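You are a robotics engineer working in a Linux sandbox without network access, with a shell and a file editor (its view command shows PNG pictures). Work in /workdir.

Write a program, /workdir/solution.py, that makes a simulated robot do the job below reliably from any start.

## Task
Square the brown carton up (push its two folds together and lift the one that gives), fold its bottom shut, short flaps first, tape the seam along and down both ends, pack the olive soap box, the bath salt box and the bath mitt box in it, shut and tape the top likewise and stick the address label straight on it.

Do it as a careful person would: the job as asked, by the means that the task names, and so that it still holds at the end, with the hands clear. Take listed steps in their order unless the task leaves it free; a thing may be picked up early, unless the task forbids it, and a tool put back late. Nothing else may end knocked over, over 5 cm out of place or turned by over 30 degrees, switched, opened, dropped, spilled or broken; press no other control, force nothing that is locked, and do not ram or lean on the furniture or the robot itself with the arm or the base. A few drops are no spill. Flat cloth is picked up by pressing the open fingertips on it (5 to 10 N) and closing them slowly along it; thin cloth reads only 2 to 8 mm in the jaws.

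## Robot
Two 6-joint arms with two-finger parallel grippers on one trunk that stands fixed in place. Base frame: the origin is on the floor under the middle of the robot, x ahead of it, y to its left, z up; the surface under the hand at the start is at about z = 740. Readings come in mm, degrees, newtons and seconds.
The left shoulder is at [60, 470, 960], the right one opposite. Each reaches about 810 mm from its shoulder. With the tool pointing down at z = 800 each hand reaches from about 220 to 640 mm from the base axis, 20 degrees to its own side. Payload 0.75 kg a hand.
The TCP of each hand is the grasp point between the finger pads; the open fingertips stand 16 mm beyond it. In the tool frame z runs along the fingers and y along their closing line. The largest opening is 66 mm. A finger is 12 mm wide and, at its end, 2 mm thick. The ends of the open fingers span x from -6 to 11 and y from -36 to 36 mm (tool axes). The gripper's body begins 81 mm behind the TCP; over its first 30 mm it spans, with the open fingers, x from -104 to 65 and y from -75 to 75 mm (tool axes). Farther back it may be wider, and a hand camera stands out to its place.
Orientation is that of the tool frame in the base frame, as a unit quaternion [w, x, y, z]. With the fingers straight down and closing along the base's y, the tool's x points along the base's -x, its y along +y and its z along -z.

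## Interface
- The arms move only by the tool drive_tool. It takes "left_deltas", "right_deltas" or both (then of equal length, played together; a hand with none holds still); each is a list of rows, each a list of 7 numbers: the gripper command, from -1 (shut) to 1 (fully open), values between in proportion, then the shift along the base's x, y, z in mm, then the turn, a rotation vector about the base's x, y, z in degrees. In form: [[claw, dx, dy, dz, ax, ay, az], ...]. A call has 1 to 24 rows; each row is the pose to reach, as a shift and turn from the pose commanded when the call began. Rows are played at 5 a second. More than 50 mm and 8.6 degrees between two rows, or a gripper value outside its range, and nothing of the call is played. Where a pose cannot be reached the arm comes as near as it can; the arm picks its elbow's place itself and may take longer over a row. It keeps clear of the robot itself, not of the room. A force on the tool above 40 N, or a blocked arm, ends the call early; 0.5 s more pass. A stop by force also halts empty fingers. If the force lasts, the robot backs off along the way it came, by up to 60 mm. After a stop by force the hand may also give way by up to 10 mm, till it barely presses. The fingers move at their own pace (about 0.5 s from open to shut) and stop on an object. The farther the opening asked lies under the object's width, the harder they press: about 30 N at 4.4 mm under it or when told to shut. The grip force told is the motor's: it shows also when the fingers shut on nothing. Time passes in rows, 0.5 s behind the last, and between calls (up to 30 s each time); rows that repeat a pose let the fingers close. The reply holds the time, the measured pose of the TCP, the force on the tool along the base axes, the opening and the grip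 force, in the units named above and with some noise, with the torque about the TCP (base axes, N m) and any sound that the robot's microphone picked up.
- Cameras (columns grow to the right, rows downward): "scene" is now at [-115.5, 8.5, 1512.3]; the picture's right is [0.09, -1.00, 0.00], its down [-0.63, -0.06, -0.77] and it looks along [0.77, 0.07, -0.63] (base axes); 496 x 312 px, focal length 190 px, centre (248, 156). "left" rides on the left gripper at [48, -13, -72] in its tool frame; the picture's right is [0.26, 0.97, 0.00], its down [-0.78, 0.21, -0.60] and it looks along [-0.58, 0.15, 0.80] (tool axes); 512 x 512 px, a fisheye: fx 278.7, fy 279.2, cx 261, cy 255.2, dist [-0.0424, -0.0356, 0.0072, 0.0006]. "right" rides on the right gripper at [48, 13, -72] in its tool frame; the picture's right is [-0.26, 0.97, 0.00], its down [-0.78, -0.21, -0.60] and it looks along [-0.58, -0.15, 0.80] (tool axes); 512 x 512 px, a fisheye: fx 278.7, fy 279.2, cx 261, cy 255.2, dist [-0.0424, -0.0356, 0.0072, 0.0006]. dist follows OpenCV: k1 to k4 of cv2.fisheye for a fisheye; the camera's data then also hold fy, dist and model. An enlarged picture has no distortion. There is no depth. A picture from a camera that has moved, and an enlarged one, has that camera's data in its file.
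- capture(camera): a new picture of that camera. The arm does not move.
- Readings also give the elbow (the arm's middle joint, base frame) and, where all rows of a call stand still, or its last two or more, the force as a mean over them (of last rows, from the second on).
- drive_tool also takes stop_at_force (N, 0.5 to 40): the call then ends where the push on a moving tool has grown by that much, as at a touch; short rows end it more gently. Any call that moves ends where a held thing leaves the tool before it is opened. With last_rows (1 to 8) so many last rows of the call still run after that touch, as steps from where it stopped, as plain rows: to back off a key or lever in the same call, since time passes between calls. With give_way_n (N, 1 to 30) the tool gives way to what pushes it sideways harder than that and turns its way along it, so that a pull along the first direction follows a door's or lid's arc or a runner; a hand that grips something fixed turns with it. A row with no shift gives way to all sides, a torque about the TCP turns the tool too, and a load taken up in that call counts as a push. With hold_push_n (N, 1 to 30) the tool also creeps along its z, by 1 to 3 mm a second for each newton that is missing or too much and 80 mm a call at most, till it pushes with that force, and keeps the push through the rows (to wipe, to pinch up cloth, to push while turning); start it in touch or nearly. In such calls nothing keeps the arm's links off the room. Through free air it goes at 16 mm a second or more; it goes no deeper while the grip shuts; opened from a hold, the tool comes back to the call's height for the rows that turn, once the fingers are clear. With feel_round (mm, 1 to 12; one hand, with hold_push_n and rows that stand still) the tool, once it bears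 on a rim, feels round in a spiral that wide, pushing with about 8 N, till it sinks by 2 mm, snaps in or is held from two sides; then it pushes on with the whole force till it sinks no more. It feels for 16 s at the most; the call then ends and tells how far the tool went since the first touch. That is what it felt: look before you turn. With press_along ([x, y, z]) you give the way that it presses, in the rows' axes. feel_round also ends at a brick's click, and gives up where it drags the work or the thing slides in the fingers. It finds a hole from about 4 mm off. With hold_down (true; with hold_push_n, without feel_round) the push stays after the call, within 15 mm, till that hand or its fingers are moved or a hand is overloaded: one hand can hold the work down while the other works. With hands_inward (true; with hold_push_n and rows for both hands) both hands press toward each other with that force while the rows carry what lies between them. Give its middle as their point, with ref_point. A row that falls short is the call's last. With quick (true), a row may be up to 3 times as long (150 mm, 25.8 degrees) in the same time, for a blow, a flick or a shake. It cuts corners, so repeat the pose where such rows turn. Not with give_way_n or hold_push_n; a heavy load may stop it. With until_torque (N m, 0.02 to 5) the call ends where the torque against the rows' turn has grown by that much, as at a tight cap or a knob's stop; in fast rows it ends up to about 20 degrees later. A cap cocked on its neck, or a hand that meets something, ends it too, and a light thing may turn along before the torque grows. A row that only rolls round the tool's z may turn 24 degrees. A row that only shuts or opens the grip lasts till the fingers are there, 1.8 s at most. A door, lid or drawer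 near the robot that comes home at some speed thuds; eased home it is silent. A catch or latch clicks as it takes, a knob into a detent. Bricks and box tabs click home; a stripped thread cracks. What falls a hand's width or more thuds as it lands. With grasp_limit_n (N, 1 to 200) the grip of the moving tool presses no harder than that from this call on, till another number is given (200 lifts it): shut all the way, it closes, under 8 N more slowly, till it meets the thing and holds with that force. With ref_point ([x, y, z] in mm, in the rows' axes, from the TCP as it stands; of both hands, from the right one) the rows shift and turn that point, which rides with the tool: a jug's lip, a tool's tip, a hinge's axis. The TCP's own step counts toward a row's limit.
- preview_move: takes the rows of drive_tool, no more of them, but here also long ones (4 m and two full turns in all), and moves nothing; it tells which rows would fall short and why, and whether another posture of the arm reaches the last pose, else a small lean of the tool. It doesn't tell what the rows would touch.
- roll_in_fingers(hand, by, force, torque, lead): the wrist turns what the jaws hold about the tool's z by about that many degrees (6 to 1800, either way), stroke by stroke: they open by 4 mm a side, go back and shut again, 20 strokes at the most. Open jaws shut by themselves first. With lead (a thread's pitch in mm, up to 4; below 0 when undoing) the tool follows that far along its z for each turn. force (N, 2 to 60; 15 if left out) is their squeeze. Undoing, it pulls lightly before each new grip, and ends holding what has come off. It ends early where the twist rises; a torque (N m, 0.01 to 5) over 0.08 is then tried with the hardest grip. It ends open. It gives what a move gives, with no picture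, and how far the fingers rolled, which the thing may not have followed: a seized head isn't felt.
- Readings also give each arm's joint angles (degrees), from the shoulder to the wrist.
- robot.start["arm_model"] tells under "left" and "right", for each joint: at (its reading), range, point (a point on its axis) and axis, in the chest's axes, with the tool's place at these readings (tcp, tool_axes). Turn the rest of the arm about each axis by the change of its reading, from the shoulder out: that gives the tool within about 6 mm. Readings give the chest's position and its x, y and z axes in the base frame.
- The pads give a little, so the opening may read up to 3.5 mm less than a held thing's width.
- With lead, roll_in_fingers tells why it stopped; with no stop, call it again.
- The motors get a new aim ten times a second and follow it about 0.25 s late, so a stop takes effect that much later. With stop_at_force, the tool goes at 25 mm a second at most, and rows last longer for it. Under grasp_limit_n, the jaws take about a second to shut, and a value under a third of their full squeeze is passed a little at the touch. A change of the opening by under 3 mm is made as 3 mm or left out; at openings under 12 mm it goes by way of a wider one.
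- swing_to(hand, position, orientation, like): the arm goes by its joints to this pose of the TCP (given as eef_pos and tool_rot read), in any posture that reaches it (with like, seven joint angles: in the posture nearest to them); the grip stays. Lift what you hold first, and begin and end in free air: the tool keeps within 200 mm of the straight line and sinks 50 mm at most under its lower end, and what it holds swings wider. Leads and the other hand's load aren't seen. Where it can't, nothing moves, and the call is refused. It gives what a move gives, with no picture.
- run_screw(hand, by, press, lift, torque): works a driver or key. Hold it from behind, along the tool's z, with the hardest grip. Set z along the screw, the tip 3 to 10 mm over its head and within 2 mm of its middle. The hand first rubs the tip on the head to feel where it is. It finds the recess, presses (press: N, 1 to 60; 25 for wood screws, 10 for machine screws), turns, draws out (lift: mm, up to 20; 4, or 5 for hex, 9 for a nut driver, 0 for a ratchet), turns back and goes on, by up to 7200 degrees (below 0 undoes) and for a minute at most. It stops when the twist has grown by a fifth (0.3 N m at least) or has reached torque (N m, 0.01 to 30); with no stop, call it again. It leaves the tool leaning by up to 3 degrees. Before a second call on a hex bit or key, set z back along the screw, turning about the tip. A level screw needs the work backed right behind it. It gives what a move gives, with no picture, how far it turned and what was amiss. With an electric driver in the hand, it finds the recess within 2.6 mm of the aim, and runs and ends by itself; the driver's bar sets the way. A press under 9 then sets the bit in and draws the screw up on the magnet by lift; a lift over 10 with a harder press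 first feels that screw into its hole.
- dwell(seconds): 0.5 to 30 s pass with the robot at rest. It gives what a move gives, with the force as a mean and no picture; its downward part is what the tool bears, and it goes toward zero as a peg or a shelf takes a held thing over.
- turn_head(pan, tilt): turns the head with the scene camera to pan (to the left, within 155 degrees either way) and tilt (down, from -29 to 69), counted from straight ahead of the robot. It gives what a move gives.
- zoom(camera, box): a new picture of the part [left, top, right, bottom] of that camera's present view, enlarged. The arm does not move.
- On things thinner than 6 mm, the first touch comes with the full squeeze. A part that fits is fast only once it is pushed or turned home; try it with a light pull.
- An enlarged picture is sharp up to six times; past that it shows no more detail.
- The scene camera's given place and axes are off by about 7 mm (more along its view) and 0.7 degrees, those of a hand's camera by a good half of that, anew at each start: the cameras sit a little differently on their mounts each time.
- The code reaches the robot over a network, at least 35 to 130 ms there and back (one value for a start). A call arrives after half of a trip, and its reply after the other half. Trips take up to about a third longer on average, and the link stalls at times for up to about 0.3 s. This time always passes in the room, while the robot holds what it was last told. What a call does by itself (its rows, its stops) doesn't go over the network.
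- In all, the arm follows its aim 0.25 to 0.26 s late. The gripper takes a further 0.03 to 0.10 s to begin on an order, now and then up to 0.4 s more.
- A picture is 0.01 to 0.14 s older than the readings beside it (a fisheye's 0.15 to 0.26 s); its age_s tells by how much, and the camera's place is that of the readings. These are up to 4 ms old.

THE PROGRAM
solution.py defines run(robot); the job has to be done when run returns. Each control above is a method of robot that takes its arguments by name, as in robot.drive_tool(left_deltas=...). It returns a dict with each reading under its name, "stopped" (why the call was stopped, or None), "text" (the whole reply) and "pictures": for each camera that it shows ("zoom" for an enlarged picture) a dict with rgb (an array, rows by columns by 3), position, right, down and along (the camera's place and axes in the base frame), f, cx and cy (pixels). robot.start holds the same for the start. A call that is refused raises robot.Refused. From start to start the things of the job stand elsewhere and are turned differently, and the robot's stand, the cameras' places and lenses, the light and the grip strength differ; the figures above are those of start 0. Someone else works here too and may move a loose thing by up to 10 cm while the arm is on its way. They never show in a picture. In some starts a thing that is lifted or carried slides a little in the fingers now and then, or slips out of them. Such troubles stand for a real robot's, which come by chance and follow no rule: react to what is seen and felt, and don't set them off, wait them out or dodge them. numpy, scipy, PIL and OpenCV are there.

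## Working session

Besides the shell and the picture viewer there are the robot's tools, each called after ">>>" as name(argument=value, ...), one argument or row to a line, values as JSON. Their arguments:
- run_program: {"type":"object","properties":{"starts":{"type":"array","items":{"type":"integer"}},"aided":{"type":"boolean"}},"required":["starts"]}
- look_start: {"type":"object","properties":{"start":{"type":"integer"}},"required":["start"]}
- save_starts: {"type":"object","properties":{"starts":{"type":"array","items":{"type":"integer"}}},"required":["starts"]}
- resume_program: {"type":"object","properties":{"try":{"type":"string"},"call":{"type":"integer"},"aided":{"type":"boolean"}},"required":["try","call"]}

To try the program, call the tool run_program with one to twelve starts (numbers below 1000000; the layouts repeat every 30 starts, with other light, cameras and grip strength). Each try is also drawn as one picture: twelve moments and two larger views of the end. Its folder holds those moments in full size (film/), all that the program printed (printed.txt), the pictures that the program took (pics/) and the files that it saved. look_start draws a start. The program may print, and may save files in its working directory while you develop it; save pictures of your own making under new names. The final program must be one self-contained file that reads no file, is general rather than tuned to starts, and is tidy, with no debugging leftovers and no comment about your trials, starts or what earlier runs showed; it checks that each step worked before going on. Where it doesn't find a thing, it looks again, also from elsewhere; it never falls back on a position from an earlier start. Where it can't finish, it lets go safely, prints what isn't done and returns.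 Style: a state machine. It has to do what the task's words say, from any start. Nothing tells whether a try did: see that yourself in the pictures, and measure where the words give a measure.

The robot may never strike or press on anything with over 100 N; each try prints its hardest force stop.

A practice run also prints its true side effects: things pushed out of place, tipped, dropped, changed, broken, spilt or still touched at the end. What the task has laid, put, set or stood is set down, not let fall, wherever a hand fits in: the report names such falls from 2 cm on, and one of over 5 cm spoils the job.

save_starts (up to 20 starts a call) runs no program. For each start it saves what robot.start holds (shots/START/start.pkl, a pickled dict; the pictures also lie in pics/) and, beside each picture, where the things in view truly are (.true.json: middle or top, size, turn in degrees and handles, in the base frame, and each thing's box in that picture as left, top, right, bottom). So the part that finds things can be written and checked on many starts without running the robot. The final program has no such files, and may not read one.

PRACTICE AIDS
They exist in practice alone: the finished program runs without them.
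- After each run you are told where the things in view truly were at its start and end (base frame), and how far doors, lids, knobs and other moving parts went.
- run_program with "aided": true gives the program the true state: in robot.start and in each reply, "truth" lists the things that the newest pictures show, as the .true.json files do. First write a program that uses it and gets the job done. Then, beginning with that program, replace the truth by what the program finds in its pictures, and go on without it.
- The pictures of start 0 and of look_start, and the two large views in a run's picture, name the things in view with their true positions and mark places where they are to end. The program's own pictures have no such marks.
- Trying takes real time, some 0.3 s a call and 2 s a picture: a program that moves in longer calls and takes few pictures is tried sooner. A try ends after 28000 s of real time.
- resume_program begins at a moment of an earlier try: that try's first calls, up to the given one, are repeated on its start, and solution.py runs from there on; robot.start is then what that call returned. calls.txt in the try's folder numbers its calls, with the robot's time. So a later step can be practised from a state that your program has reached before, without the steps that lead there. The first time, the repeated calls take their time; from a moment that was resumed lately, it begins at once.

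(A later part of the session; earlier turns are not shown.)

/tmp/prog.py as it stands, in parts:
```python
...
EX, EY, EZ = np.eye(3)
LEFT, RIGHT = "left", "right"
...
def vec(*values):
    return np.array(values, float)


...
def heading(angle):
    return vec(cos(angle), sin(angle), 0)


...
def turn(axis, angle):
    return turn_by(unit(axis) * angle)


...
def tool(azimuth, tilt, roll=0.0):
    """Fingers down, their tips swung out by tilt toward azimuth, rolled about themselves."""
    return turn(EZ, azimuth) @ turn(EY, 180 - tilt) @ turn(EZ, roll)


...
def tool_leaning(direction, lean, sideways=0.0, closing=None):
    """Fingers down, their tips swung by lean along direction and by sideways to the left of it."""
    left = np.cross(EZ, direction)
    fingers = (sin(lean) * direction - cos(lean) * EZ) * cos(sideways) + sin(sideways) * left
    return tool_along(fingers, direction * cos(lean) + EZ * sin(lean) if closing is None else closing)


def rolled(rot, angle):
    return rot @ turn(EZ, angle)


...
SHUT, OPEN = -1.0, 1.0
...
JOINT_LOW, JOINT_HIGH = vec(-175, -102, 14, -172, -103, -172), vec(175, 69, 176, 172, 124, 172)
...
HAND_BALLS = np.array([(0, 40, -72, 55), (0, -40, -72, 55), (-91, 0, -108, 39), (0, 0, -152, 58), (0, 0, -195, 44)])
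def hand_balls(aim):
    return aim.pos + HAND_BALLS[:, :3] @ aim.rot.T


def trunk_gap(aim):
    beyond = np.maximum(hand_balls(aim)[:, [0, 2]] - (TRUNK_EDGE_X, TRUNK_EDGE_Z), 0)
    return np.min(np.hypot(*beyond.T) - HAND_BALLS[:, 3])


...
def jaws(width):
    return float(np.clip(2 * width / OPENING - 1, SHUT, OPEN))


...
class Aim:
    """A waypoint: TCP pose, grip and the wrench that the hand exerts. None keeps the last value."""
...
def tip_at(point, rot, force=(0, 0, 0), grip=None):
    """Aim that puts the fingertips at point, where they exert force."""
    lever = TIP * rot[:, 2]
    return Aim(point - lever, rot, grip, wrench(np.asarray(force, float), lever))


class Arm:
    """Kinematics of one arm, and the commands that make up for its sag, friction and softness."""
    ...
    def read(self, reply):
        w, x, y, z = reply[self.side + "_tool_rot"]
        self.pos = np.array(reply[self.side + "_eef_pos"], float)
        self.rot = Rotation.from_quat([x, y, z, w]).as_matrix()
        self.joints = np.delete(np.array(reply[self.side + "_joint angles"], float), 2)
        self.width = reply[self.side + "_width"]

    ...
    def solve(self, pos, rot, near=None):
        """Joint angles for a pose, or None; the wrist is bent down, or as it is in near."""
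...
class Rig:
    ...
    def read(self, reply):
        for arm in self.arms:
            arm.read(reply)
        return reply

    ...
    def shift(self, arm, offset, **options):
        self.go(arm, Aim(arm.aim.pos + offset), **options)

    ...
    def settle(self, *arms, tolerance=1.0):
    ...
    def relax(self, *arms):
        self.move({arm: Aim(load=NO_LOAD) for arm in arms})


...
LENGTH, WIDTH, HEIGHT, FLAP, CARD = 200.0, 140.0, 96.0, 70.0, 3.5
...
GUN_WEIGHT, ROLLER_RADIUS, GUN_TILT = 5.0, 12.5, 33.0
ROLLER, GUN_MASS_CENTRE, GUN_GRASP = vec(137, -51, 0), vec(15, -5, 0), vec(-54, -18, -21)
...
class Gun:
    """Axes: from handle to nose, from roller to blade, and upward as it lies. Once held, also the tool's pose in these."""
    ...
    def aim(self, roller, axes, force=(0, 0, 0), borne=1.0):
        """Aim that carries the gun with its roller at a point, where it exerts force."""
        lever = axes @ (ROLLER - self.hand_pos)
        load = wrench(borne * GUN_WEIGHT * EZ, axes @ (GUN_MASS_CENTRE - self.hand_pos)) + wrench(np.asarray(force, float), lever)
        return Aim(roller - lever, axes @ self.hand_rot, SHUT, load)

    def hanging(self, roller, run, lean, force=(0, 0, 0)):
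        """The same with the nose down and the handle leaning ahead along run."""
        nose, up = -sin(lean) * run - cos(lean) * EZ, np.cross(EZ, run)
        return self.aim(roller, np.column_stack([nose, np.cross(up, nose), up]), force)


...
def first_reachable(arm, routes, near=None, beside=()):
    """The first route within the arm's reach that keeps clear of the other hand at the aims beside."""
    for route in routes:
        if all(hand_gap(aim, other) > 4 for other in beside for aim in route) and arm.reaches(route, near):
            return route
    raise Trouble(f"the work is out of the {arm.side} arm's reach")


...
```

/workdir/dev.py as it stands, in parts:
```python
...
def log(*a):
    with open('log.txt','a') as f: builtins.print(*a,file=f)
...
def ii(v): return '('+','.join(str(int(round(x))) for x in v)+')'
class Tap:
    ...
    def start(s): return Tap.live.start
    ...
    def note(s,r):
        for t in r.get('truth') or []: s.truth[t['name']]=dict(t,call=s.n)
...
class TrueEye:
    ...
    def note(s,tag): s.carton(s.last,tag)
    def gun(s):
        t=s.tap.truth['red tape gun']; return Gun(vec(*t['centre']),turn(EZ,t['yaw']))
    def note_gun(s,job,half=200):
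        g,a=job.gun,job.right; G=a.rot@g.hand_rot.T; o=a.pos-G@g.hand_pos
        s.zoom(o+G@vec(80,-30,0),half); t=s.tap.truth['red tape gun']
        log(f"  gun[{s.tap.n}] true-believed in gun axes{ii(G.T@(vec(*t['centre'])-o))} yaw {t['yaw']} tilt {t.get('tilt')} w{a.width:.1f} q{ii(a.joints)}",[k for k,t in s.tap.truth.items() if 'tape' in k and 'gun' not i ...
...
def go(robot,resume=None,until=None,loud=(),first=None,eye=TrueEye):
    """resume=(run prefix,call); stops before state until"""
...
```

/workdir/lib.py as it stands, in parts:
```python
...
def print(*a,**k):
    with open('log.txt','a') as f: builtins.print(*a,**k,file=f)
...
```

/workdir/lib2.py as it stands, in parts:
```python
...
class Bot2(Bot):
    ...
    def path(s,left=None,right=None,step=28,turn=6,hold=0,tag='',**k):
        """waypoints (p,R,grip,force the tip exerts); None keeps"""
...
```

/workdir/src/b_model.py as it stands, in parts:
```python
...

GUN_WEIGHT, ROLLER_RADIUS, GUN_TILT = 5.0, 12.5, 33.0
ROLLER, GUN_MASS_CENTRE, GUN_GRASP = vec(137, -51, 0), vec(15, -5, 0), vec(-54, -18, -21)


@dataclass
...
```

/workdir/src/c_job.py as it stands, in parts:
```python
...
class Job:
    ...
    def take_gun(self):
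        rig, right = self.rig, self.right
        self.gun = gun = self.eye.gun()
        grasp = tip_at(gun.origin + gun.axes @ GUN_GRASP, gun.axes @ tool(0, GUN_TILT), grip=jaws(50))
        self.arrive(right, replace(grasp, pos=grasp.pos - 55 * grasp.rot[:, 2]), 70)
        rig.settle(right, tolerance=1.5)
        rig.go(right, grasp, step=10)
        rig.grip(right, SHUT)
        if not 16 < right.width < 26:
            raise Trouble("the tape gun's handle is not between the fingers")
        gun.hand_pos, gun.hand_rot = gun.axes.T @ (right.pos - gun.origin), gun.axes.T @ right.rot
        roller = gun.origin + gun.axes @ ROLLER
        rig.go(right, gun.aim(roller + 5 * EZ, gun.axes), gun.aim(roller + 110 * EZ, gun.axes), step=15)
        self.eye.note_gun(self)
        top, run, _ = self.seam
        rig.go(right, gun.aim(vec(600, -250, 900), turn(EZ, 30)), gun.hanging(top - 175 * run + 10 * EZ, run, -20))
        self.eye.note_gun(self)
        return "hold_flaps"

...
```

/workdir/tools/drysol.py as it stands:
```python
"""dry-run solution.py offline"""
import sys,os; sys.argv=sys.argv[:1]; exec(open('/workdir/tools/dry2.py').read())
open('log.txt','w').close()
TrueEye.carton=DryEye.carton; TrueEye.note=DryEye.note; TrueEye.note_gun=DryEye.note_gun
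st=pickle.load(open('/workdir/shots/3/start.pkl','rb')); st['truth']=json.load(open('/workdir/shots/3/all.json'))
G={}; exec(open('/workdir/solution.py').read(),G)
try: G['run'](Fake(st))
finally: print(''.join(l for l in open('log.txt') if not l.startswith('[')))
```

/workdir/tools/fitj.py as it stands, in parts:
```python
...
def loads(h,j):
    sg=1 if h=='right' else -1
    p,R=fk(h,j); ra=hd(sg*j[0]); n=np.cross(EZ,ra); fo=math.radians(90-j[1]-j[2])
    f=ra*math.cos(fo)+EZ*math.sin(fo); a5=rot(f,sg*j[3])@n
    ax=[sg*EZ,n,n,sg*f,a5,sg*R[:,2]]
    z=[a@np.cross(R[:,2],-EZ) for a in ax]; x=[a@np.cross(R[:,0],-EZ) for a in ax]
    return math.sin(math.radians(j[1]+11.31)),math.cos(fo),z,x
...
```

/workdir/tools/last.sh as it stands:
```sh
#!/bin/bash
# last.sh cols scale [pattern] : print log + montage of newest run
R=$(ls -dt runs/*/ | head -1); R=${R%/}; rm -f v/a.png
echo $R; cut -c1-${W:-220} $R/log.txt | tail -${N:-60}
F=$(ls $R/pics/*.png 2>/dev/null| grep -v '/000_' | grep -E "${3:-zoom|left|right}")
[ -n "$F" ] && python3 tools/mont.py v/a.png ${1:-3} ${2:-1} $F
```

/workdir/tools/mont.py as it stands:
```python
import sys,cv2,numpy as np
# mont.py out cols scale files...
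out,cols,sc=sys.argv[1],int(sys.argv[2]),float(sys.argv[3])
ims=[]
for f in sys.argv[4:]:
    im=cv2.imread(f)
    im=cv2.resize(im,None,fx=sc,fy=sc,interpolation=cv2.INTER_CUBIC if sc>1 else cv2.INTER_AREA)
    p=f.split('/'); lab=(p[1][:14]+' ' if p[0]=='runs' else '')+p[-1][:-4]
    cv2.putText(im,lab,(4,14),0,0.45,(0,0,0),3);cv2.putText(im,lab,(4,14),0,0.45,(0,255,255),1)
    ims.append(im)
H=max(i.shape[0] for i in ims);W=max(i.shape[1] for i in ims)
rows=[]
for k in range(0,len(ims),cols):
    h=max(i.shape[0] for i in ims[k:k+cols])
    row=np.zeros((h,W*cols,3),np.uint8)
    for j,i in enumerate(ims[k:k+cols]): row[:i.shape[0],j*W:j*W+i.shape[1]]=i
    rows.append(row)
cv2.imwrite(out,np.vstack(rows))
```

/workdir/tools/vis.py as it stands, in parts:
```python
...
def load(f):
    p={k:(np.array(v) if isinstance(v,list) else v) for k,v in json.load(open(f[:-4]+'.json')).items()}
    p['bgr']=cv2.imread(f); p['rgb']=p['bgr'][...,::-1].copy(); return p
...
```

View /workdir/v/b.png

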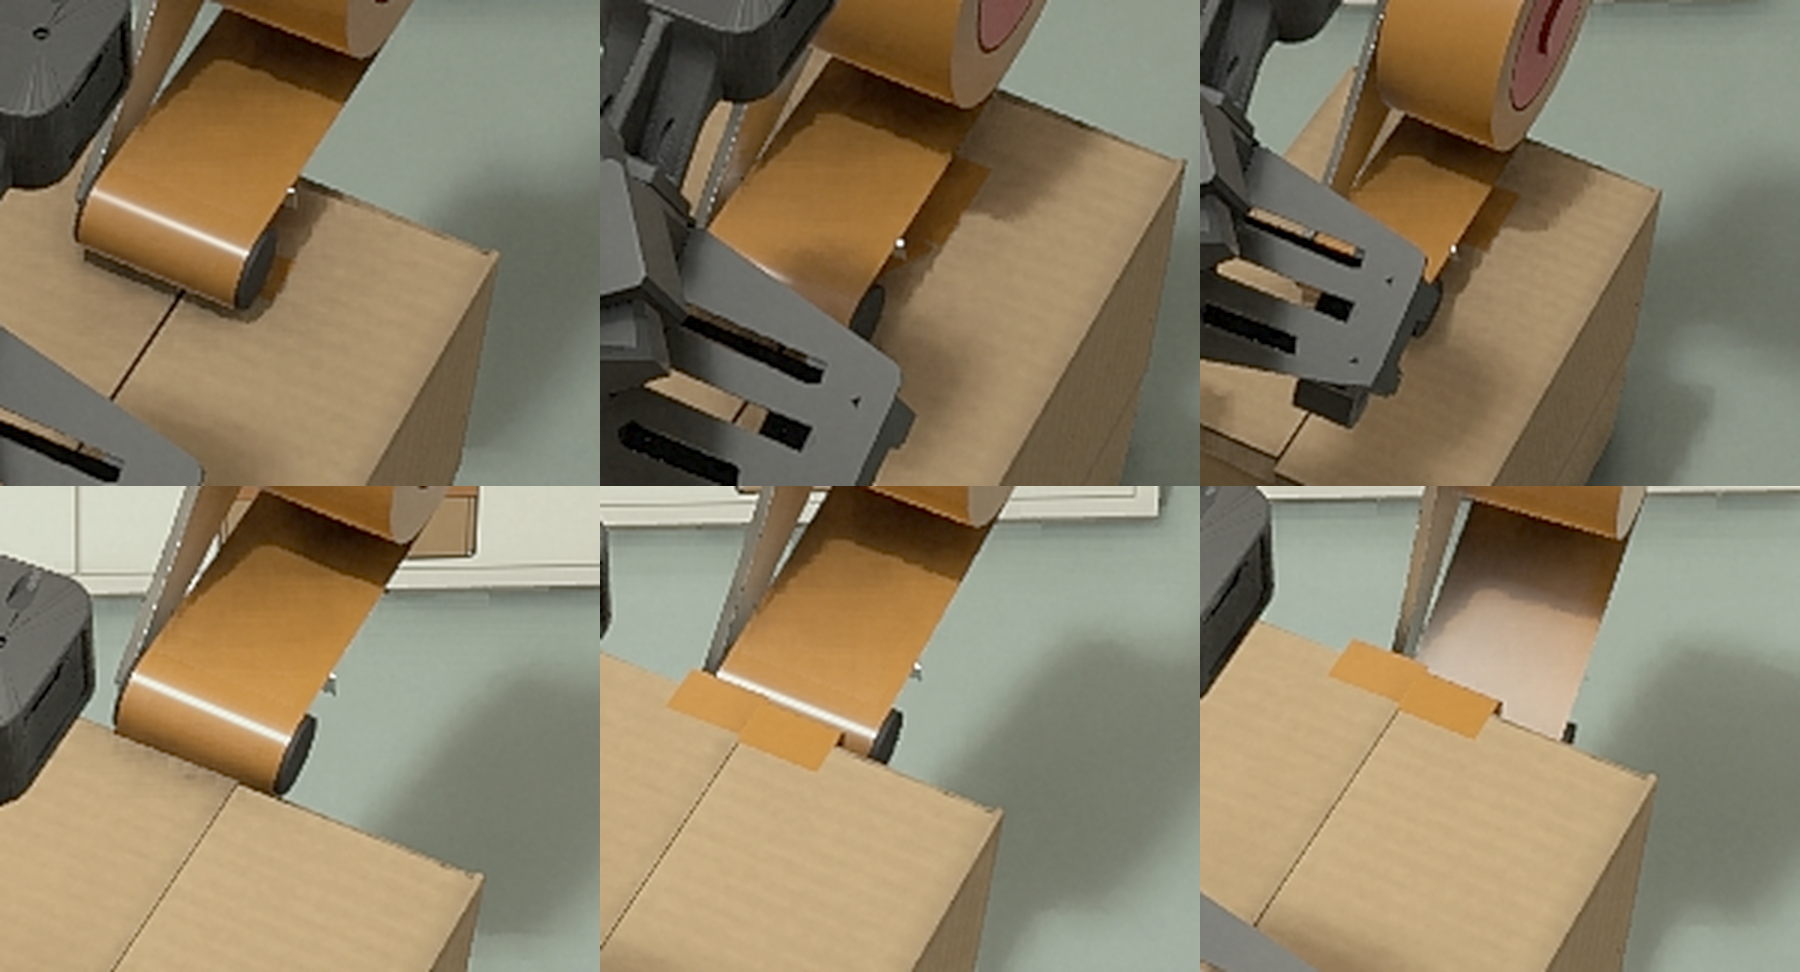

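```bash
cd /workdir
cat > solution.py <<'E'
import sys; sys.path.insert(0,'/workdir')
from dev import *
def run(robot):
    s=go(robot,resume=('050',158),until='tape_first_end'); rig,left,right,gun=s.rig,s.left,s.right,s.gun
    top,run,across=s.seam; R=ROLLER_RADIUS; e0=top-(LENGTH/2+CARD)*run; L=LENGTH+2*CARD
    def at(u,z,lean,F=(0,0,0)): return gun.hanging(e0+u*run+z*EZ,run,lean,F)
    def roller(tag=''):
        G=right.rot@gun.hand_rot.T; d=right.pos+G@(ROLLER-gun.hand_pos)-e0
        log(f'   {tag}[{rig.robot.n}] roller u,w,z',np.round([d@run,d@across,d[2]],1),f'lean {np.degrees(np.arcsin(-G[:,0]@run)):.0f} w{right.width:.1f}')
    rig.go(right,at(-R-20,-50,-30)); rig.settle(right,tolerance=2); roller()
    for F in (0,2,4,6): rig.go(right,at(-R,-50,-30,F*run),step=5,pause=1); roller(f'F{F}')
    for z in (-15,-5,0,4,8,12): rig.go(right,at(-R+max(0,z)/2,z,-30,5*run),step=5); roller(f'z{z}')
    s.eye.note_gun(s)
    rig.go(right,at(4,R,-28,2*run-2*EZ),step=4); roller()
    rig.go(right,at(16,R,-25,-5*EZ),step=4); roller()
    rig.go(right,at(105,R,-25,-5*EZ),step=6); roller(); s.eye.note_gun(s)
    rig.relax(left); rig.shift(left,20*EZ-50*left.aim.rot[:,2],step=10)
    spot=top+50*across-10*run
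    above,flat=first_reachable(left,([tip_at(spot+30*EZ+40*across,rot,grip=OPEN),tip_at(spot+3*EZ,rot,-12*EZ)] for lean in (60,55,50) for side in (0,10,20) for rot in [rolled(tool_leaning(-across,lean,side),-90)]))
    log('fisheye up?',above.rot[2,0],ii(above.pos))
    rig.go(left,Aim(left.aim.pos+60*across+20*run),above); rig.go(left,flat,step=7,pause=1); s.eye.note('hold2')
    rig.go(right,at(L-25,R,10,-5*EZ),step=6,swivel=3); roller(); s.eye.note_gun(s)
    rig.go(right,at(L-8,R,25,-4*EZ),step=4,swivel=3); roller()
    for u in (0,4,8,12): rig.go(right,at(L+u,R-u/2,35,-4*EZ),step=4,swivel=3); roller(f'u{u}')
    s.eye.note_gun(s)
    rig.go(right,at(L+R,-4,45,-2*run-2*EZ),step=4,swivel=3); roller()
    rig.go(right,at(L+R,-16,55,-4*run),step=4,swivel=3); roller(); s.eye.note_gun(s)
    rig.go(right,at(L+R,-60,55,-4*run),step=5); roller(); s.eye.note_gun(s); s.eye.note('end')
    rig.go(right,at(L+R+25,-60,55),step=5); roller(); s.eye.note_gun(s)
    rig.go(right,at(L+R+70,0,55),step=8); roller(); s.eye.note_gun(s); s.eye.note('end')
E
python3 tools/drysol.py 2>&1 | grep -v roller| tail -20
```

```text
== tape_first_end @158
  gun q (18,36,53,58,66,139) gap 384
  gun q (30,17,81,57,49,135) gap 307
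fisheye up? -0.8660254037844386 (433,56,948)

Traceback (most recent call last):
  File "/workdir/tools/drysol.py", line 7, in <module>
    try: G['run'](Fake(st))
         ~~~~~~~~^^^^^^^^^^
  File "<string>", line 22, in run
  File "/tmp/prog.py", line 351, in go
    self.move({arm: list(route)}, **options)
    ~~~~~~~~~^^^^^^^^^^^^^^^^^^^^^^^^^^^^^^^
  File "/tmp/prog.py", line 314, in move
    rows[arm].append((*arm.advance(a.toward(b, (j + 1) / count)), b.grip))
                       ~~~~~~~~~~~^^^^^^^^^^^^^^^^^^^^^^^^^^^^^^
  File "/tmp/prog.py", line 245, in advance
    raise Trouble(f"the {self.side} arm cannot reach {np.round(aim.pos)}")
prog.Trouble: the right arm cannot reach [ 342.   -5. 1117.]
```

```bash
cd /workdir; cat > /tmp/k.py <<'E'
import sys,os; sys.path.insert(0,'/workdir'); os.makedirs('/tmp/dry',exist_ok=True); os.chdir('/tmp/dry')
from dev import *
import prog
sv=pickle.load(open(glob.glob('/workdir/runs/050*/state.pkl')[0],'rb')); s=pickle.loads(sv[158]); right,gun=s.right,s.gun
prog.JOINT_LOW[:]=-999; prog.JOINT_HIGH[:]=999
R=ROLLER_RADIUS; L=207
for hd,x0,y0,zt in ((150,376,-31,910),(150,385,-20,847),(135,385,-20,910),(165,385,-20,910)):
  run=heading(hd); e0=vec(x0,y0,zt)-L/2*run; print(hd,x0,y0,zt)
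  for u,z,l in ((-R,-50,-30),(0,R,-25),(100,R,-25),(190,R,-20),(190,R,0),(200,R,20),(L+8,8,35),(L+R,-10,48),(L+R,-60,48),(L+R,-60,60),(L+R,-60,35)):
    a=gun.hanging(e0+u*run+z*EZ,run,l); q=right.solve(a.pos,a.rot); q2=right.solve(a.pos,a.rot,q+vec(0,0,0,180,0,0)) if q is not None else None
    print('  ',u,z,l,ii(a.pos),q is not None and ii(q),q2 is not None and ii(q2),round(trunk_gap(a)))
E
python3 /tmp/k.py
```

```text
150 376 -31 910
   -12.5 -50 -30 (593,-148,1014) (17,36,65,63,59,128) (17,36,65,-117,-59,-52) 351
   0 12.5 -25 (570,-135,1087) (20,28,63,55,60,136) (20,28,63,-125,-60,-44) 371
   100 12.5 -25 (484,-85,1087) (30,16,82,56,47,136) (30,16,82,-124,-47,-44) 306
   190 12.5 -20 (393,-32,1097) (44,7,92,46,34,147) (44,7,92,-134,-34,-33) 258
   190 12.5 0 (336,0,1121) (60,4,91,0,29,180) (60,4,91,180,-29,0) 258
   200 12.5 20 (267,40,1121) (77,7,88,-44,39,-151) (77,7,88,136,-39,29) 244
   215 8 35 (210,73,1101) (89,15,84,-62,50,-142) (89,15,84,118,-50,38) 224
   219.5 -10 48 (173,95,1060) (95,23,82,-74,59,-138) (95,23,82,106,-59,42) 176
   219.5 -60 48 (173,95,1010) (95,27,87,-79,57,-129) (95,27,87,101,-57,51) 126
   219.5 -60 60 (146,110,981) (99,35,81,-85,65,-132) (99,35,81,95,-65,48) 85
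   219.5 -60 35 (206,75,1033) (89,18,92,-72,46,-128) (89,18,92,108,-46,52) 156
150 385 -20 847
   -12.5 -50 -30 (602,-137,951) (18,42,66,67,55,120) (18,42,66,-113,-55,-60) 336
   0 12.5 -25 (579,-124,1024) (21,33,68,60,54,128) (21,33,68,-120,-54,-52) 344
   100 12.5 -25 (493,-74,1024) (31,22,86,65,42,125) (31,22,86,-115,-42,-55) 271
   190 12.5 -20 (402,-21,1034) (45,13,97,59,27,131) (45,13,97,-121,-27,-49) 212
   190 12.5 0 (345,11,1058) (59,9,97,0,18,179) (59,9,97,-180,-18,-1) 203
   200 12.5 20 (276,51,1058) (76,12,94,-55,31,-138) (76,12,94,125,-31,42) 183
   215 8 35 (219,84,1038) (87,20,89,-71,45,-131) (87,20,89,109,-45,49) 161
   219.5 -10 48 (182,106,997) (94,30,84,-80,55,-129) (94,30,84,100,-55,51) 113
   219.5 -60 48 (182,106,947) (94,34,87,-85,55,-120) (94,34,87,95,-55,60) 63
   219.5 -60 60 (155,121,918) (98,43,80,-88,63,-125) (98,43,80,92,-63,55) 22
   219.5 -60 35 (215,86,970) (88,25,94,-81,43,-116) (88,25,94,99,-43,64) 93
135 385 -20 910
   -12.5 -50 -30 (565,-189,1014) (16,21,90,70,42,123) (16,21,90,-110,-42,-57) 302
   0 12.5 -25 (546,-171,1087) (21,14,85,55,42,139) (21,14,85,-125,-42,-41) 331
   100 12.5 -25 (475,-100,1087) (34,8,93,49,31,150) (34,8,93,-131,-31,-30) 282
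   190 12.5 -20 (401,-26,1097) (50,7,93,15,23,-175) (50,7,93,-165,-23,5) 249
   190 12.5 0 (355,21,1121) (65,10,82,-29,36,-145) (65,10,82,151,-36,35) 254
   200 12.5 20 (298,77,1121) (79,22,67,-50,55,-142) (79,22,67,130,-55,38) 244
   215 8 35 (252,123,1101) (87,35,51,-59,68,-147) (87,35,51,121,-68,33) 224
   219.5 -10 48 (221,154,1060) (92,49,37,-67,76,-154) (92,49,37,113,-76,26) 176
   219.5 -60 48 (221,154,1010) (92,49,46,-69,72,-145) (92,49,46,111,-72,35) 126
   219.5 -60 60 (199,176,981) (94,66,24,-74,80,-159) (94,66,24,106,-80,21) 85
   219.5 -60 35 (249,127,1033) (87,37,61,-64,63,-136) (87,37,61,116,-63,44) 156
165 385 -20 910
   -12.5 -50 -30 (625,-77,1014) False False 410
   0 12.5 -25 (600,-70,1087) False False 422
   100 12.5 -25 (503,-44,1087) (30,32,57,56,65,135) (30,32,57,-124,-65,-45) 344
   190 12.5 -20 (402,-17,1097) (40,16,80,54,51,133) (40,16,80,-126,-51,-47) 282
   190 12.5 0 (338,0,1121) (53,6,89,32,35,140) (53,6,89,-148,-35,-40) 271
   200 12.5 20 (261,21,1121) (71,1,96,-18,26,176) (71,1,96,162,-26,-4) 249
   215 8 35 (198,38,1101) (85,2,100,-60,32,-150) (85,2,100,120,-32,30) 224
   219.5 -10 48 (156,49,1060) (94,8,104,-83,42,-133) (94,8,104,97,-42,47) 176
   219.5 -60 48 (156,49,1010) (94,13,109,-93,42,-120) (94,13,109,87,-42,60) 126
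   219.5 -60 60 (126,57,981) (100,21,108,-99,53,-118) (100,21,108,81,-53,62) 85
   219.5 -60 35 (194,39,1033) (86,7,109,-81,29,-126) (86,7,109,99,-29,54) 156
```

```bash
cd /workdir; python3 - <<'E'
import pickle
st=pickle.load(open('shots/3/start.pkl','rb'))
m=st['arm_model']['right']
for j in (m['joints'] if isinstance(m,dict) and 'joints' in m else m): print(j if not isinstance(m,dict) or 'joints' in m else (j,m[j]))
E
ls tools; grep -h -o "joints allow[^|]*" runs/0[34]*/log.txt | head -3
```

```text
('at', [52.95, 21.16, 0.0, 73.65, 0.05, 86.04, 52.55])
('range', [[-175.0, 175.0], [-104.0, 70.0], [0.0, 0.0], [2.0, 178.0], [-175.0, 175.0], [-105.0, 126.0], [-175.0, 175.0]])
('point', [[60.0, -470.0, -48.1], [60.0, -470.0, 0.0], [60.0, -470.0, 0.0], [158.7, -339.2, 258.3], [278.8, -180.2, 241.5], [338.9, -100.7, 233.1], [337.9, -101.8, 128.4]])
('axis', [[0.0, 0.0, 1.0], [-0.7981, 0.6026, 0.0], [0.0, 0.0, 0.0], [-0.7981, 0.6026, 0.0], [0.6005, 0.7953, -0.0839], [-0.798, 0.6026, 0.0009], [-0.0096, -0.0113, -0.9999]])
('slides', [False, False, False, False, False, False, False])
('tcp', [337.0, -102.9, 33.4])
('tool_axes', [[-0.9999, -0.0059, 0.0089], [-0.006, 0.9999, -0.0112], [-0.0088, -0.0113, -0.9999]])
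dry.py
dry2.py
dryres.py
drysol.py
fitj.py
fitj2.py
fitk.py
lanes.py
last.sh
maps.py
mont.py
plan.py
sag.py
summ.py
vis.py
```

```bash
cd /workdir; cat > /tmp/k.py <<'E'
import sys,os; sys.path.insert(0,'/workdir'); os.makedirs('/tmp/dry',exist_ok=True); os.chdir('/tmp/dry')
from dev import *
import prog
sv=pickle.load(open(glob.glob('/workdir/runs/050*/state.pkl')[0],'rb')); s=pickle.loads(sv[158]); right,gun=s.right,s.gun
prog.JOINT_LOW[:]=-999; prog.JOINT_HIGH[:]=999
R=ROLLER_RADIUS; L=207
for tau in (33,48):
 gun.hand_rot=tool(0,tau,180); gun.hand_pos=GUN_GRASP-16*gun.hand_rot[:,2]
 for hd,x0,y0,zt in ((150,385,-20,910),(150,385,65,910),(150,385,-20,847)):
  run=heading(hd); e0=vec(x0,y0,zt)-L/2*run; print(tau,hd,x0,y0,zt)
  for u,z,l in ((-R,-50,-30),(0,R+8,-25),(190,R,0),(L+8,8,35),(L+R,-60,48),(L+R,-60,60)):
    a=gun.hanging(e0+u*run+z*EZ,run,l); q=right.solve(a.pos,a.rot)
    print('  ',u,z,l,ii(a.pos),q is not None and ii(q),round(trunk_gap(a)))
E
python3 /tmp/k.py
```

```text
33 150 385 -20 910
   -12.5 -50 -30 (600,-136,1016) (18,38,61,63,59,-49) 406
   0 20.5 -25 (577,-122,1098) (21,31,57,54,61,-40) 432
   190 12.5 0 (342,13,1122) (60,6,88,1,29,-1) 299
   215 8 35 (216,86,1101) (88,17,81,-61,49,37) 230
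   219.5 -60 48 (179,108,1008) (94,29,84,-79,55,50) 125
   219.5 -60 60 (153,123,978) (98,37,78,-84,63,47) 83
33 150 385 65 910
   -12.5 -50 -30 (600,-51,1016) (26,47,44,57,56,-37) 406
   0 20.5 -25 (577,-37,1098) (29,43,36,46,60,-26) 432
   190 12.5 0 (342,98,1122) (65,22,65,-7,36,8) 299
   215 8 35 (216,171,1101) (88,37,48,-53,56,23) 230
   219.5 -60 48 (179,193,1008) (94,47,50,-69,59,33) 125
   219.5 -60 60 (153,208,978) (97,58,39,-76,66,26) 83
33 150 385 -20 847
   -12.5 -50 -30 (600,-136,953) (18,42,67,68,56,-60) 376
   0 20.5 -25 (577,-122,1035) (21,32,67,60,55,-51) 393
   190 12.5 0 (342,13,1059) (60,8,97,1,18,-1) 240
   215 8 35 (216,86,1038) (88,20,89,-71,45,50) 167
   219.5 -60 48 (179,108,945) (94,34,87,-85,54,61) 62
   219.5 -60 60 (153,123,915) (98,44,80,-88,63,56) 20
48 150 385 -20 910
   -12.5 -50 -30 (603,-134,1019) (19,53,26,47,82,-28) 427
   0 20.5 -25 (580,-121,1100) False 453
   190 12.5 0 (344,16,1125) (60,14,69,0,55,0) 318
   215 8 35 (216,89,1103) (88,26,59,-47,70,21) 244
   219.5 -60 48 (178,111,1010) (95,37,64,-62,71,33) 136
   219.5 -60 60 (152,127,980) (99,47,56,-70,79,31) 92
48 150 385 65 910
   -12.5 -50 -30 (603,-49,1019) False 427
   0 20.5 -25 (580,-36,1100) False 453
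   190 12.5 0 (344,101,1125) (64,35,34,-3,68,5) 318
   215 8 35 (216,174,1103) False 244
   219.5 -60 48 (178,196,1010) False 136
   219.5 -60 60 (152,212,980) False 92
48 150 385 -20 847
   -12.5 -50 -30 (603,-134,956) (19,51,42,49,73,-39) 396
   0 20.5 -25 (580,-121,1037) (22,43,41,43,75,-32) 413
   190 12.5 0 (344,16,1062) (60,14,81,0,43,-1) 259
   215 8 35 (216,89,1040) (88,27,71,-51,62,31) 181
   219.5 -60 48 (178,111,947) (95,41,69,-65,67,42) 73
   219.5 -60 60 (152,127,917) (99,52,60,-72,76,39) 29
```

```bash
cd /workdir
python3 - <<'E'
import re
p='src/b_model.py'; s=open(p).read()
s=s.replace("GUN_WEIGHT, ROLLER_RADIUS, GUN_TILT = 5.0, 12.5, 33.0","GUN_WEIGHT, ROLLER_RADIUS, GUN_TILT = 5.0, 12.5, 30.0")
s=s.replace("vec(-54, -18, -21)\n","vec(-54, -18, -21)\nGUN_NOSE = vec(144, -58, -29)\n")
s+='''
    def tipped(self, angle, height=0.0):
        """Aim with the gun tipped up on its nose, where it lies: so its weight does not twist it in the jaws."""
        axes = turn(self.axes @ heading(55), angle) @ self.axes
        nose = self.origin + self.axes @ GUN_NOSE + height * EZ
        return self.aim(nose + axes @ (ROLLER - GUN_NOSE), axes, (0, 0, 0 if height else -2))
'''
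open(p,'w').write(s)
p='src/c_job.py'; s=open(p).read()
s=s.replace("gun.axes @ tool(0, GUN_TILT), grip","gun.axes @ tool(0, GUN_TILT, 180), grip")
a=s.index("        roller = gun.origin + gun.axes @ ROLLER\n"); b=s.index("        self.eye.note_gun(self)\n        return \"hold_flaps\"")
s=s[:a]+'''        rig.go(right, *(gun.tipped(angle) for angle in np.linspace(5, 65, 7)), step=14, swivel=5)
        self.eye.note_gun(self)
        rig.go(right, gun.tipped(65, 110), step=20)
        self.eye.note_gun(self)
        top, run, _ = self.seam
        rig.go(right, gun.hanging(top - 175 * run + 10 * EZ, run, -20))
'''+s[b:]
open(p,'w').write(s)
s=open('solution.py').read()
s=s.replace("resume=('050',158)","resume=('050',142)").replace("side),-90)","side),90)")
open('solution.py','w').write(s)
E
python3 tools/drysol.py 2>&1 | grep -v roller| tail -20
```

```text
== take_gun @142
!! Trouble('the right arm cannot reach [ 392. -371.  850.]') ['take_gun:809', 'go:351', 'move:314', 'advance:245']
!! ROW TOO LONG right_deltas [-1.  30.9 -9.8 91.  21.  20.2 -4.3]
  gun q (18,33,59,62,62,-45) gap 430
  gun q (31,16,85,62,45,-49) gap 354
fisheye up? 0.8660254037844386 (436,57,948)
  gun q (66,3,93,-22,25,14) gap 280
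  gun q (89,13,88,-67,45,43) gap 224
  gun q (98,26,86,-83,58,47) gap 143
  gun q (98,30,89,-88,58,55) gap 99
  gun q (100,32,84,-85,60,53) gap 99
  gun q (104,34,69,-77,66,38) gap 159
```

```bash
cd /workdir; cat > /tmp/k.py <<'E'
import sys,os,json; sys.path.insert(0,'/workdir'); os.makedirs('/tmp/dry',exist_ok=True); os.chdir('/tmp/dry')
from dev import *
import prog
right=Arm(RIGHT)
prog.JOINT_LOW[:]=-999; prog.JOINT_HIGH[:]=999
for n in range(0,30):
  T={t['name']:t for t in json.load(open(f'/workdir/shots/{n}/all.json'))}; t=T['red tape gun']; gun=Gun(vec(*t['centre']),turn(EZ,t['yaw']))
  gun.hand_rot=tool(0,30,180); gun.hand_pos=GUN_GRASP-16*gun.hand_rot[:,2]
  o=[]
  for ang in (0,15,30,45,65):
    a=gun.tipped(ang); q=right.solve(a.pos,a.rot); o.append(ii(q[2:]) if q is not None else '-')
  l=T.get('address label'); d=gun.axes.T@(vec(*l['centre'])-gun.origin) if l else (0,0)
  print(n,ii(t['centre'][:2]),int(t['yaw']),*o,'label',ii(d[:2]))
E
python3 /tmp/k.py
```

```text
0 (424,-161) 1 (120,-65,27,-68) (118,-16,24,-120) (111,16,39,-154) (100,30,59,-166) (79,40,86,-169) label (-18,-155)
1 (531,-242) -1 (115,-64,19,-86) (108,-2,27,-148) (96,18,48,-168) (78,27,72,-172) (38,39,106,-163) label (-50,-190)
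2 (479,-286) -3 (130,-88,18,-59) (124,-3,20,-148) (113,21,43,-172) (97,28,66,-178) (68,36,96,-174) label (-3,-167)
3 (432,-338) -8 (142,-107,20,-35) (138,-6,15,-143) (127,23,38,-176) (112,29,62,178) (88,34,91,179) label (72,-206)
4 (483,-173) 3 (114,-62,23,-81) (110,-8,27,-137) (100,17,46,-162) (85,28,67,-168) (54,39,98,-164) label (-69,-195)
5 (424,-241) 3 (135,-93,20,-49) (130,-8,18,-140) (120,21,40,-171) (105,29,63,-178) (80,36,92,-177) label (-28,-170)
6 (420,-310) 0 (144,-116,19,-31) (138,1,14,-155) (126,23,40,179) (110,28,64,175) (84,33,94,178) label (12,-145)
7 (497,-172) -4 (108,-55,28,-82) (106,-12,29,-126) (98,15,44,-152) (86,28,64,-162) (60,40,92,-162) label (-48,-205)
8 (489,-354) -11 (133,-94,17,-53) (127,-3,19,-149) (116,21,42,-174) (100,28,66,-179) (72,35,96,-176) label (74,-192)
9 (433,-336) -14 (140,-92,23,-41) (137,-17,16,-124) (128,21,36,-167) (116,30,59,-178) (94,36,87,-179) label (82,-208)
10 (425,-163) -2 (119,-62,28,-67) (118,-18,25,-114) (112,15,38,-150) (102,30,57,-164) (83,41,84,-168) label (13,-162)
11 (432,-284) 5 (140,-115,17,-36) (133,5,16,-162) (121,23,42,178) (104,27,67,175) (75,33,97,179) label (7,-175)
12 (446,-283) -7 (133,-86,22,-51) (130,-13,18,-130) (121,20,38,-166) (108,30,61,-176) (85,37,89,-176) label (-16,-204)
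13 (443,-224) 3 (129,-84,20,-59) (124,-7,20,-140) (114,20,41,-169) (100,29,64,-176) (73,37,93,-174) label (-30,-204)
14 (426,-241) 10 (136,-108,16,-43) (130,4,18,-160) (117,22,43,-180) (100,27,67,177) (71,34,98,-179) label (-53,-183)
15 (432,-284) -8 (135,-86,23,-48) (133,-16,18,-124) (124,20,37,-165) (112,30,59,-175) (90,37,87,-177) label (-29,-221)
16 (441,-326) -11 (138,-94,21,-43) (135,-13,16,-131) (126,21,37,-170) (112,30,60,-178) (89,36,89,-179) label (33,-181)
17 (496,-234) -4 (119,-68,22,-74) (115,-9,25,-135) (105,18,43,-162) (91,28,65,-170) (63,38,95,-168) label (-16,-202)
18 (464,-197) -2 (119,-66,24,-71) (116,-13,24,-127) (108,17,41,-158) (96,29,62,-168) (72,39,90,-168) label (-33,-201)
19 (464,-230) 2 (126,-80,19,-65) (121,-5,21,-143) (111,20,43,-169) (95,28,66,-175) (67,37,96,-172) label (4,-157)
20 (465,-269) 1 (131,-93,17,-56) (125,-1,19,-151) (114,21,43,-174) (98,28,67,-179) (68,35,97,-175) label (-39,-182)
21 (447,-149) -4 (112,-56,31,-73) (111,-18,28,-114) (106,14,40,-146) (97,29,58,-160) (78,41,83,-164) label (-52,-177)
22 (445,-190) 8 (125,-79,18,-67) (120,-5,22,-145) (109,20,44,-169) (93,28,67,-175) (64,37,97,-171) label (-104,-166)
23 (429,-237) 4 (134,-92,19,-51) (129,-6,18,-143) (118,21,41,-172) (103,29,64,-178) (77,36,93,-176) label (-15,-198)
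24 (494,-141) 7 (108,-56,23,-91) (103,-5,30,-142) (92,17,49,-162) (74,27,72,-167) (31,40,106,-158) label (0,-186)
25 (538,-379) -3 (126,-100,9,-65) (117,11,24,-177) (101,21,51,175) (79,25,77,176) (24,37,119,-168) label (-7,-168)
26 (527,-228) 0 (114,-62,19,-87) (108,-3,27,-147) (96,18,48,-167) (78,27,72,-171) (37,39,106,-162) label (-53,-212)
27 (512,-141) 10 (106,-52,21,-99) (99,-1,31,-150) (86,17,53,-166) (65,26,77,-169) - label (-35,-164)
28 (454,-230) 7 (129,-91,16,-59) (123,0,20,-154) (111,21,44,-175) (94,28,68,-179) (64,35,99,-174) label (-33,-178)
29 (427,-205) 12 (131,-96,16,-55) (125,1,19,-155) (113,21,44,-176) (96,28,68,180) (66,35,99,-175) label (-17,-184)
```

```bash
cd /workdir; cat > /tmp/k.py <<'E'
import sys,os,json; sys.path.insert(0,'/workdir'); os.makedirs('/tmp/dry',exist_ok=True); os.chdir('/tmp/dry')
from dev import *
import prog
right=Arm(RIGHT)
prog.JOINT_LOW[:]=-999; prog.JOINT_HIGH[:]=999
G=[]
for n in range(0,30):
  T={t['name']:t for t in json.load(open(f'/workdir/shots/{n}/all.json'))}; t=T['red tape gun']; gun=Gun(vec(*t['centre']),turn(EZ,t['yaw']))
  gun.hand_rot=tool(0,30,180); gun.hand_pos=GUN_GRASP-16*gun.hand_rot[:,2]; G.append(gun)
for hd in (15,25,35,45,55):
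 for k in (0,.3,.6):
  Q=[];low=[];bad=0;ty=[]
  for gun in G:
    q=None
    for ang in range(0,66,5):
      axes=turn(EZ,-k*ang)@turn(gun.axes@heading(hd),ang)@gun.axes; nose=gun.origin+gun.axes@GUN_NOSE
      a=gun.aim(nose+axes@(ROLLER-GUN_NOSE),axes); q=right.solve(a.pos,a.rot)
      if q is None: bad+=1; break
      Q.append(q); B=hand_balls(a); L=(B-gun.origin)@gun.axes
      near=L[:,1]-HAND_BALLS[:,3]<-90
      if near.any(): low.append((B[:,2]-HAND_BALLS[:,3])[near].min())
      ty.append((gun.axes.T@(nose+axes@(vec(-153,-18,0)-GUN_NOSE)-gun.origin))[1])
  Q=np.array(Q); print(hd,k,'bad',bad,'min',ii(Q.min(0)[2:]),'max',ii(Q.max(0)[2:]),'low',round(min(low)) if low else '-','tailY',round(max(ty)))
E
python3 /tmp/k.py
```

```text
15 0 bad 0 min (106,-179,1,-178) max (150,179,68,180) low 769 tailY -18
15 0.3 bad 0 min (106,-179,1,-175) max (155,174,55,180) low 769 tailY -2
15 0.6 bad 0 min (104,-179,1,-167) max (149,180,49,176) low 769 tailY 75
25 0 bad 0 min (94,-172,1,-179) max (145,133,76,177) low 769 tailY -18
25 0.3 bad 0 min (104,-126,1,-180) max (147,127,55,177) low 769 tailY -6
25 0.6 bad 0 min (100,-177,1,-180) max (147,176,36,180) low 769 tailY 45
35 0 bad 0 min (75,-116,3,-180) max (144,65,87,180) low 769 tailY -18
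35 0.3 bad 0 min (94,-116,5,-180) max (144,85,64,180) low 769 tailY -7
35 0.6 bad 0 min (93,-116,7,-180) max (144,120,42,180) low 769 tailY 34
45 0 bad 0 min (50,-116,6,-180) max (144,51,100,180) low 769 tailY -18
45 0.3 bad 0 min (74,-116,8,-180) max (144,61,77,180) low 769 tailY -6
45 0.6 bad 0 min (82,-116,9,-175) max (144,72,56,-31) low 769 tailY 31
55 0 bad 1 min (21,-116,8,-180) max (144,41,119,180) low 769 tailY -18
55 0.3 bad 0 min (46,-116,9,-171) max (144,48,92,-31) low 769 tailY -4
55 0.6 bad 0 min (63,-116,9,-158) max (144,54,72,-31) low 769 tailY 32
```

```bash
cd /workdir; sed -i 's/axes = turn(self.axes @ heading(55), angle) @ self.axes/axes = turn(EZ, -0.65 * angle) @ turn(self.axes @ heading(55), angle) @ self.axes/' src/b_model.py; python3 tools/drysol.py 2>&1 | grep -v roller| tail -20
```

```text
== take_gun @142
  gun q (-3,12,113,53,53,-154) gap 235
  gun q (-3,3,101,44,67,-137) gap 298
  gun q (16,37,47,55,63,-45) gap 457
== hold_flaps @149
== tape_first_end @152
  gun q (18,33,59,62,62,-45) gap 430
  gun q (31,16,85,62,45,-49) gap 354
fisheye up? 0.8660254037844386 (436,57,948)
  gun q (66,3,93,-22,25,14) gap 280
  gun q (89,13,88,-67,45,43) gap 224
  gun q (98,26,86,-83,58,47) gap 143
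  gun q (98,30,89,-88,58,55) gap 99
  gun q (100,32,84,-85,60,53) gap 99
  gun q (104,34,69,-77,66,38) gap 159
```

>>> resume_program(
  try="050_start3",
  call=142,
  aided=true,
)

```text
start 3: the program ran to its end; ended at 338 s after 57 calls; force stops 0; side effects: parcel back is still touched; parcel gun is still touched; picture: runs/052_start3/film.png
truly, at the start (base frame, mm): olive soap box middle [395.0, 375.0, 776.0], turned -132.0 degrees; brown carton inside top [439.0, 23.0, 813.0], turned -89.0 degrees; bath salt box middle [426.0, 293.0, 781.0], turned -132.0 degrees; bath mitt box middle [507.0, 267.0, 779.0], turned -132.0 degrees; address label middle [475.0, -552.0, 815.0], turned -69.0 degrees; brown carton back bottom flap middle [400.0, -118.0, 751.0], turned to 0.0 degrees (shut 90.0, open 0.0); brown carton back wall middle [484.0, -116.0, 751.0], turned to 178.0 degrees (shut 90.0, open 0.0); brown carton front bottom flap middle [397.0, 22.0, 742.0], turned to 0.0 degrees (shut 90.0, open 0.0); brown carton left bottom flap middle [400.0, 52.0, 748.0], turned to 0.0 degrees (shut 90.0, open 0.0); brown carton left wall middle [480.0, 54.0, 748.0], turned to 2.0 degrees (shut 90.0, open 0.0); brown carton back top flap middle [568.0, -114.0, 751.0], turned to 0.0 degrees (shut 90.0, open 0.0); red tape gun middle [432.0, -338.0, 769.0], turned -8.0 degrees; gift board middle [439.0, 308.0, 744.0], turned -132.0 degrees; brown carton front top flap middle [565.0, 26.0, 742.0], turned to 0.0 degrees (shut 90.0, open 0.0); brown carton left top flap middle [560.0, 56.0, 748.0], turned to 0.0 degrees (shut 90.0, open 0.0)
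truly, at the end (base frame, mm): brown carton middle [336.0, -112.0, 859.0], turned -30.0 degrees; olive soap box middle [395.0, 375.0, 776.0], turned -132.0 degrees; brown carton inside top [372.0, -49.0, 901.0], turned -30.0 degrees; bath salt box middle [426.0, 293.0, 781.0], turned -132.0 degrees; bath mitt box middle [507.0, 267.0, 779.0], turned -132.0 degrees; address label middle [475.0, -552.0, 815.0], turned -69.0 degrees; brown carton back wall middle [412.0, 10.0, 859.0], turned to 92.4 degrees (shut 90.0, open 0.0); brown carton back bottom flap middle [394.0, -21.0, 907.0], turned to 90.2 degrees (shut 90.0, open 0.0); red tape gun middle [142.0, 84.0, 1026.0], turned -36.0 degrees; brown carton left bottom flap middle [316.0, -19.0, 903.0], turned to 89.9 degrees (shut 90.0, open 0.0); brown carton back top flap middle [412.0, 11.0, 775.0], turned to -0.9 degrees (shut 90.0, open 0.0); brown carton right bottom flap middle [432.0, -82.0, 903.0], turned to 89.9 degrees (shut 90.0, open 0.0); brown carton front bottom flap middle [354.0, -81.0, 908.0], turned to 89.2 degrees (shut 90.0, open 0.0); brown carton left wall middle [286.0, 0.0, 859.0], turned to 87.6 degrees (shut 90.0, open 0.0); brown carton right wall middle [463.0, -101.0, 859.0], turned to 87.6 degrees (shut 90.0, open 0.0); brown carton left top flap middle [286.0, 0.0, 779.0], turned to 0.0 degrees (shut 90.0, open 0.0)
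truly, parts that move: brown carton back bottom flap turns from 90 (shut) to 0 (open) degrees: 0 at the start, 0 to 90.3 on the way, 90.2 at the end; brown carton back wall turns from 90 (shut) to 0 (open) degrees: 178 at the start, 92.3 to 178 on the way, 92.4 at the end; brown carton front bottom flap turns from 90 (shut) to 0 (open) degrees: 0 at the start, 0 to 89.3 on the way, 89.2 at the end; brown carton left bottom flap turns from 90 (shut) to 0 (open) degrees: 0 at the start, 0 to 90 on the way, 89.9 at the end; brown carton left wall turns from 90 (shut) to 0 (open) degrees: 2 at the start, 2 to 87.6 on the way, 87.6 at the end; brown carton back top flap turns from 90 (shut) to 0 (open) degrees: 0 at the start, -6.2 to 1.1 on the way, -0.9 at the end; brown carton front top flap turns from 90 (shut) to 0 (open) degrees: 0 at the start, 0 to 2.6 on the way, 2.6 at the end; brown carton left top flap turns from 90 (shut) to 0 (open) degrees: 0 at the start, 0 to 0 on the way, 0 at the end
```

```bash
cd /workdir; tools/last.sh 4 0.9
```

```text
runs/052_start3
== take_gun @142
  gun[148] true-believed in gun axes(-5,5,-3) yaw -26.0 tilt 68 w21.7 q(-3,12,112,54,53,-154) []
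  gun[150] true-believed in gun axes(-5,3,-2) yaw -24.0 tilt 68 w21.7 q(-3,4,101,45,67,-138) []
  gun[152] true-believed in gun axes(-7,2,-2) yaw 145.0 tilt 93 w21.7 q(16,37,48,56,63,-45) []
== hold_flaps @152
  look[157] mid(375,-32,858) u-28 uz=-0 vz=-90 th=88 B(88,90,90,90) T(3,0,1,0) err 2 n10
== tape_first_end @157
   [159] roller u,w,z [-29.1   4.2 -46.3] lean -31 w21.7
   F0[160] roller u,w,z [-11.8   4.2 -51.6] lean -31 w21.7
   F2[161] roller u,w,z [ -9.9   3.6 -51.5] lean -32 w21.8
[162] drive R p(595,-138,1008) e[-0.8  3.  -5.3] F(18,2,-6) w22.3 heard: rip
   F4[162] roller u,w,z [ -4.3   4.9 -50. ] lean -32 w22.3
   F6[163] roller u,w,z [  9.1   8.9 -46.6] lean -34 w23.7
   z-15[164] roller u,w,z [ 9.6 10.1 -7.8] lean -33 w23.7
   z-5[165] roller u,w,z [ 9.6 10.1  0.7] lean -34 w23.7
   z0[166] roller u,w,z [9.8 9.9 4.6] lean -33 w23.7
   z4[167] roller u,w,z [10.   8.6  8.2] lean -33 w23.7
[168] drive R p(583,-124,1074) e[-8.9 14.8  2.9] F(6,0,-5) w23.7 heard: rip
   z8[168] roller u,w,z [18.2 10.6 21.7] lean -35 w23.7
   z12[169] roller u,w,z [41.3 14.6 27. ] lean -36 w21.7
  gun[170] true-believed in gun axes(-6,1,0) yaw 153.0 tilt 91 w21.7 q(20,34,59,65,63,-42) []
   [171] roller u,w,z [23.2  5.1 11.6] lean -31 w21.7
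   [172] roller u,w,z [17.  -0.9  8. ] lean -26 w21.8
[173] drive R p(483,-81,1081) e[ 3.8 -1.9 -5.6] F(10,5,2) w21.8 heard: rip, rip, rip
   [173] roller u,w,z [100.2  -0.8   6.5] lean -25 w21.8
  gun[174] true-believed in gun axes(-5,0,-1) yaw 151.0 tilt 90 w21.8 q(30,16,85,62,46,-50) []
fisheye up? 0.8660254037844386 (433,55,948)
  hold2[179] mid(371,-41,858) u-28 uz=0 vz=-90 th=88 B(89,90,90,90) T(3,0,-6,0) err 2 n10
[180] drive R p(360,-16,1118) e[ 49.8 -26.8  -5.1] F(5,3,6) w22.3 heard: rip, rip, rip, rip
[181] drive R p(313,9,1125) e[ 2.7 -1.3  1.7] F(-1,-7,-1) w22.0 heard: rip
   [181] roller u,w,z [176.9   0.5  14.1] lean 11 w22.0
  gun[182] true-believed in gun axes(2,6,3) yaw -43.0 tilt 88 w22.0 q(66,2,94,-22,24,12) []
   [183] roller u,w,z [190.2   1.4  13.8] lean 27 w21.7
   u0[184] roller u,w,z [198.    0.5  13.5] lean 37 w21.7
[185] drive R p(214,64,1102) e[ 4.7  0.2 -0.9] F(2,-6,0) w21.7 heard: rip
   u4[185] roller u,w,z [199.4   0.5  13.3] lean 37 w21.7
   u8[186] roller u,w,z [202.9   0.9  13.3] lean 38 w21.7
   u12[187] roller u,w,z [204.9   1.5  12.8] lean 38 w21.7
  gun[188] true-believed in gun axes(4,9,3) yaw -32.0 tilt 88 w21.7 q(88,12,90,-69,45,40) []
[189] drive R p(187,82,1076) e[12.  -0.6  5.6] F(1,-3,0) w21.7 heard: rip
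   [189] roller u,w,z [195.2   5.6  11.8] lean 50 w21.7
   [190] roller u,w,z [180.3   7.4  10.8] lean 62 w21.7
  gun[191] true-believed in gun axes(7,6,4) yaw -33.0 tilt 88 w21.7 q(96,25,88,-87,58,42) []
[192] drive R p(172,96,1006) e[21.2  0.8 13.4] F(0,1,5) w23.9 heard: rip, rip
   [192] roller u,w,z [176.   10.2 -16.2] lean 66 w23.9
  gun[193] true-believed in gun axes(1,14,5) yaw -34.0 tilt 84 w23.9 q(96,28,91,-92,58,45) []
  end[194] mid(370,-46,858) u-30 uz=-0 vz=-90 th=88 B(89,90,90,90) T(3,0,-1,0) err 2 n10
[195] drive R p(132,110,1004) e[ 3.3  3.4 11.8] F(3,-8,3) w24.9 heard: rip
   [195] roller u,w,z [223.    9.7 -25.1] lean 64 w24.9
  gun[196] true-believed in gun axes(-1,17,6) yaw -34.0 tilt 83 w24.9 q(100,31,87,-90,60,46) []
   [197] roller u,w,z [284.4   4.    5.6] lean 57 w23.5
  gun[198] true-believed in gun axes(10,-2,9) yaw -36.0 tilt 90 w23.5 q(104,32,73,-80,66,39) []
  end[199] mid(374,-51,858) u-30 uz=-0 vz=-90 th=88 B(89,90,90,90) T(3,0,-1,0) err 2 n10
```

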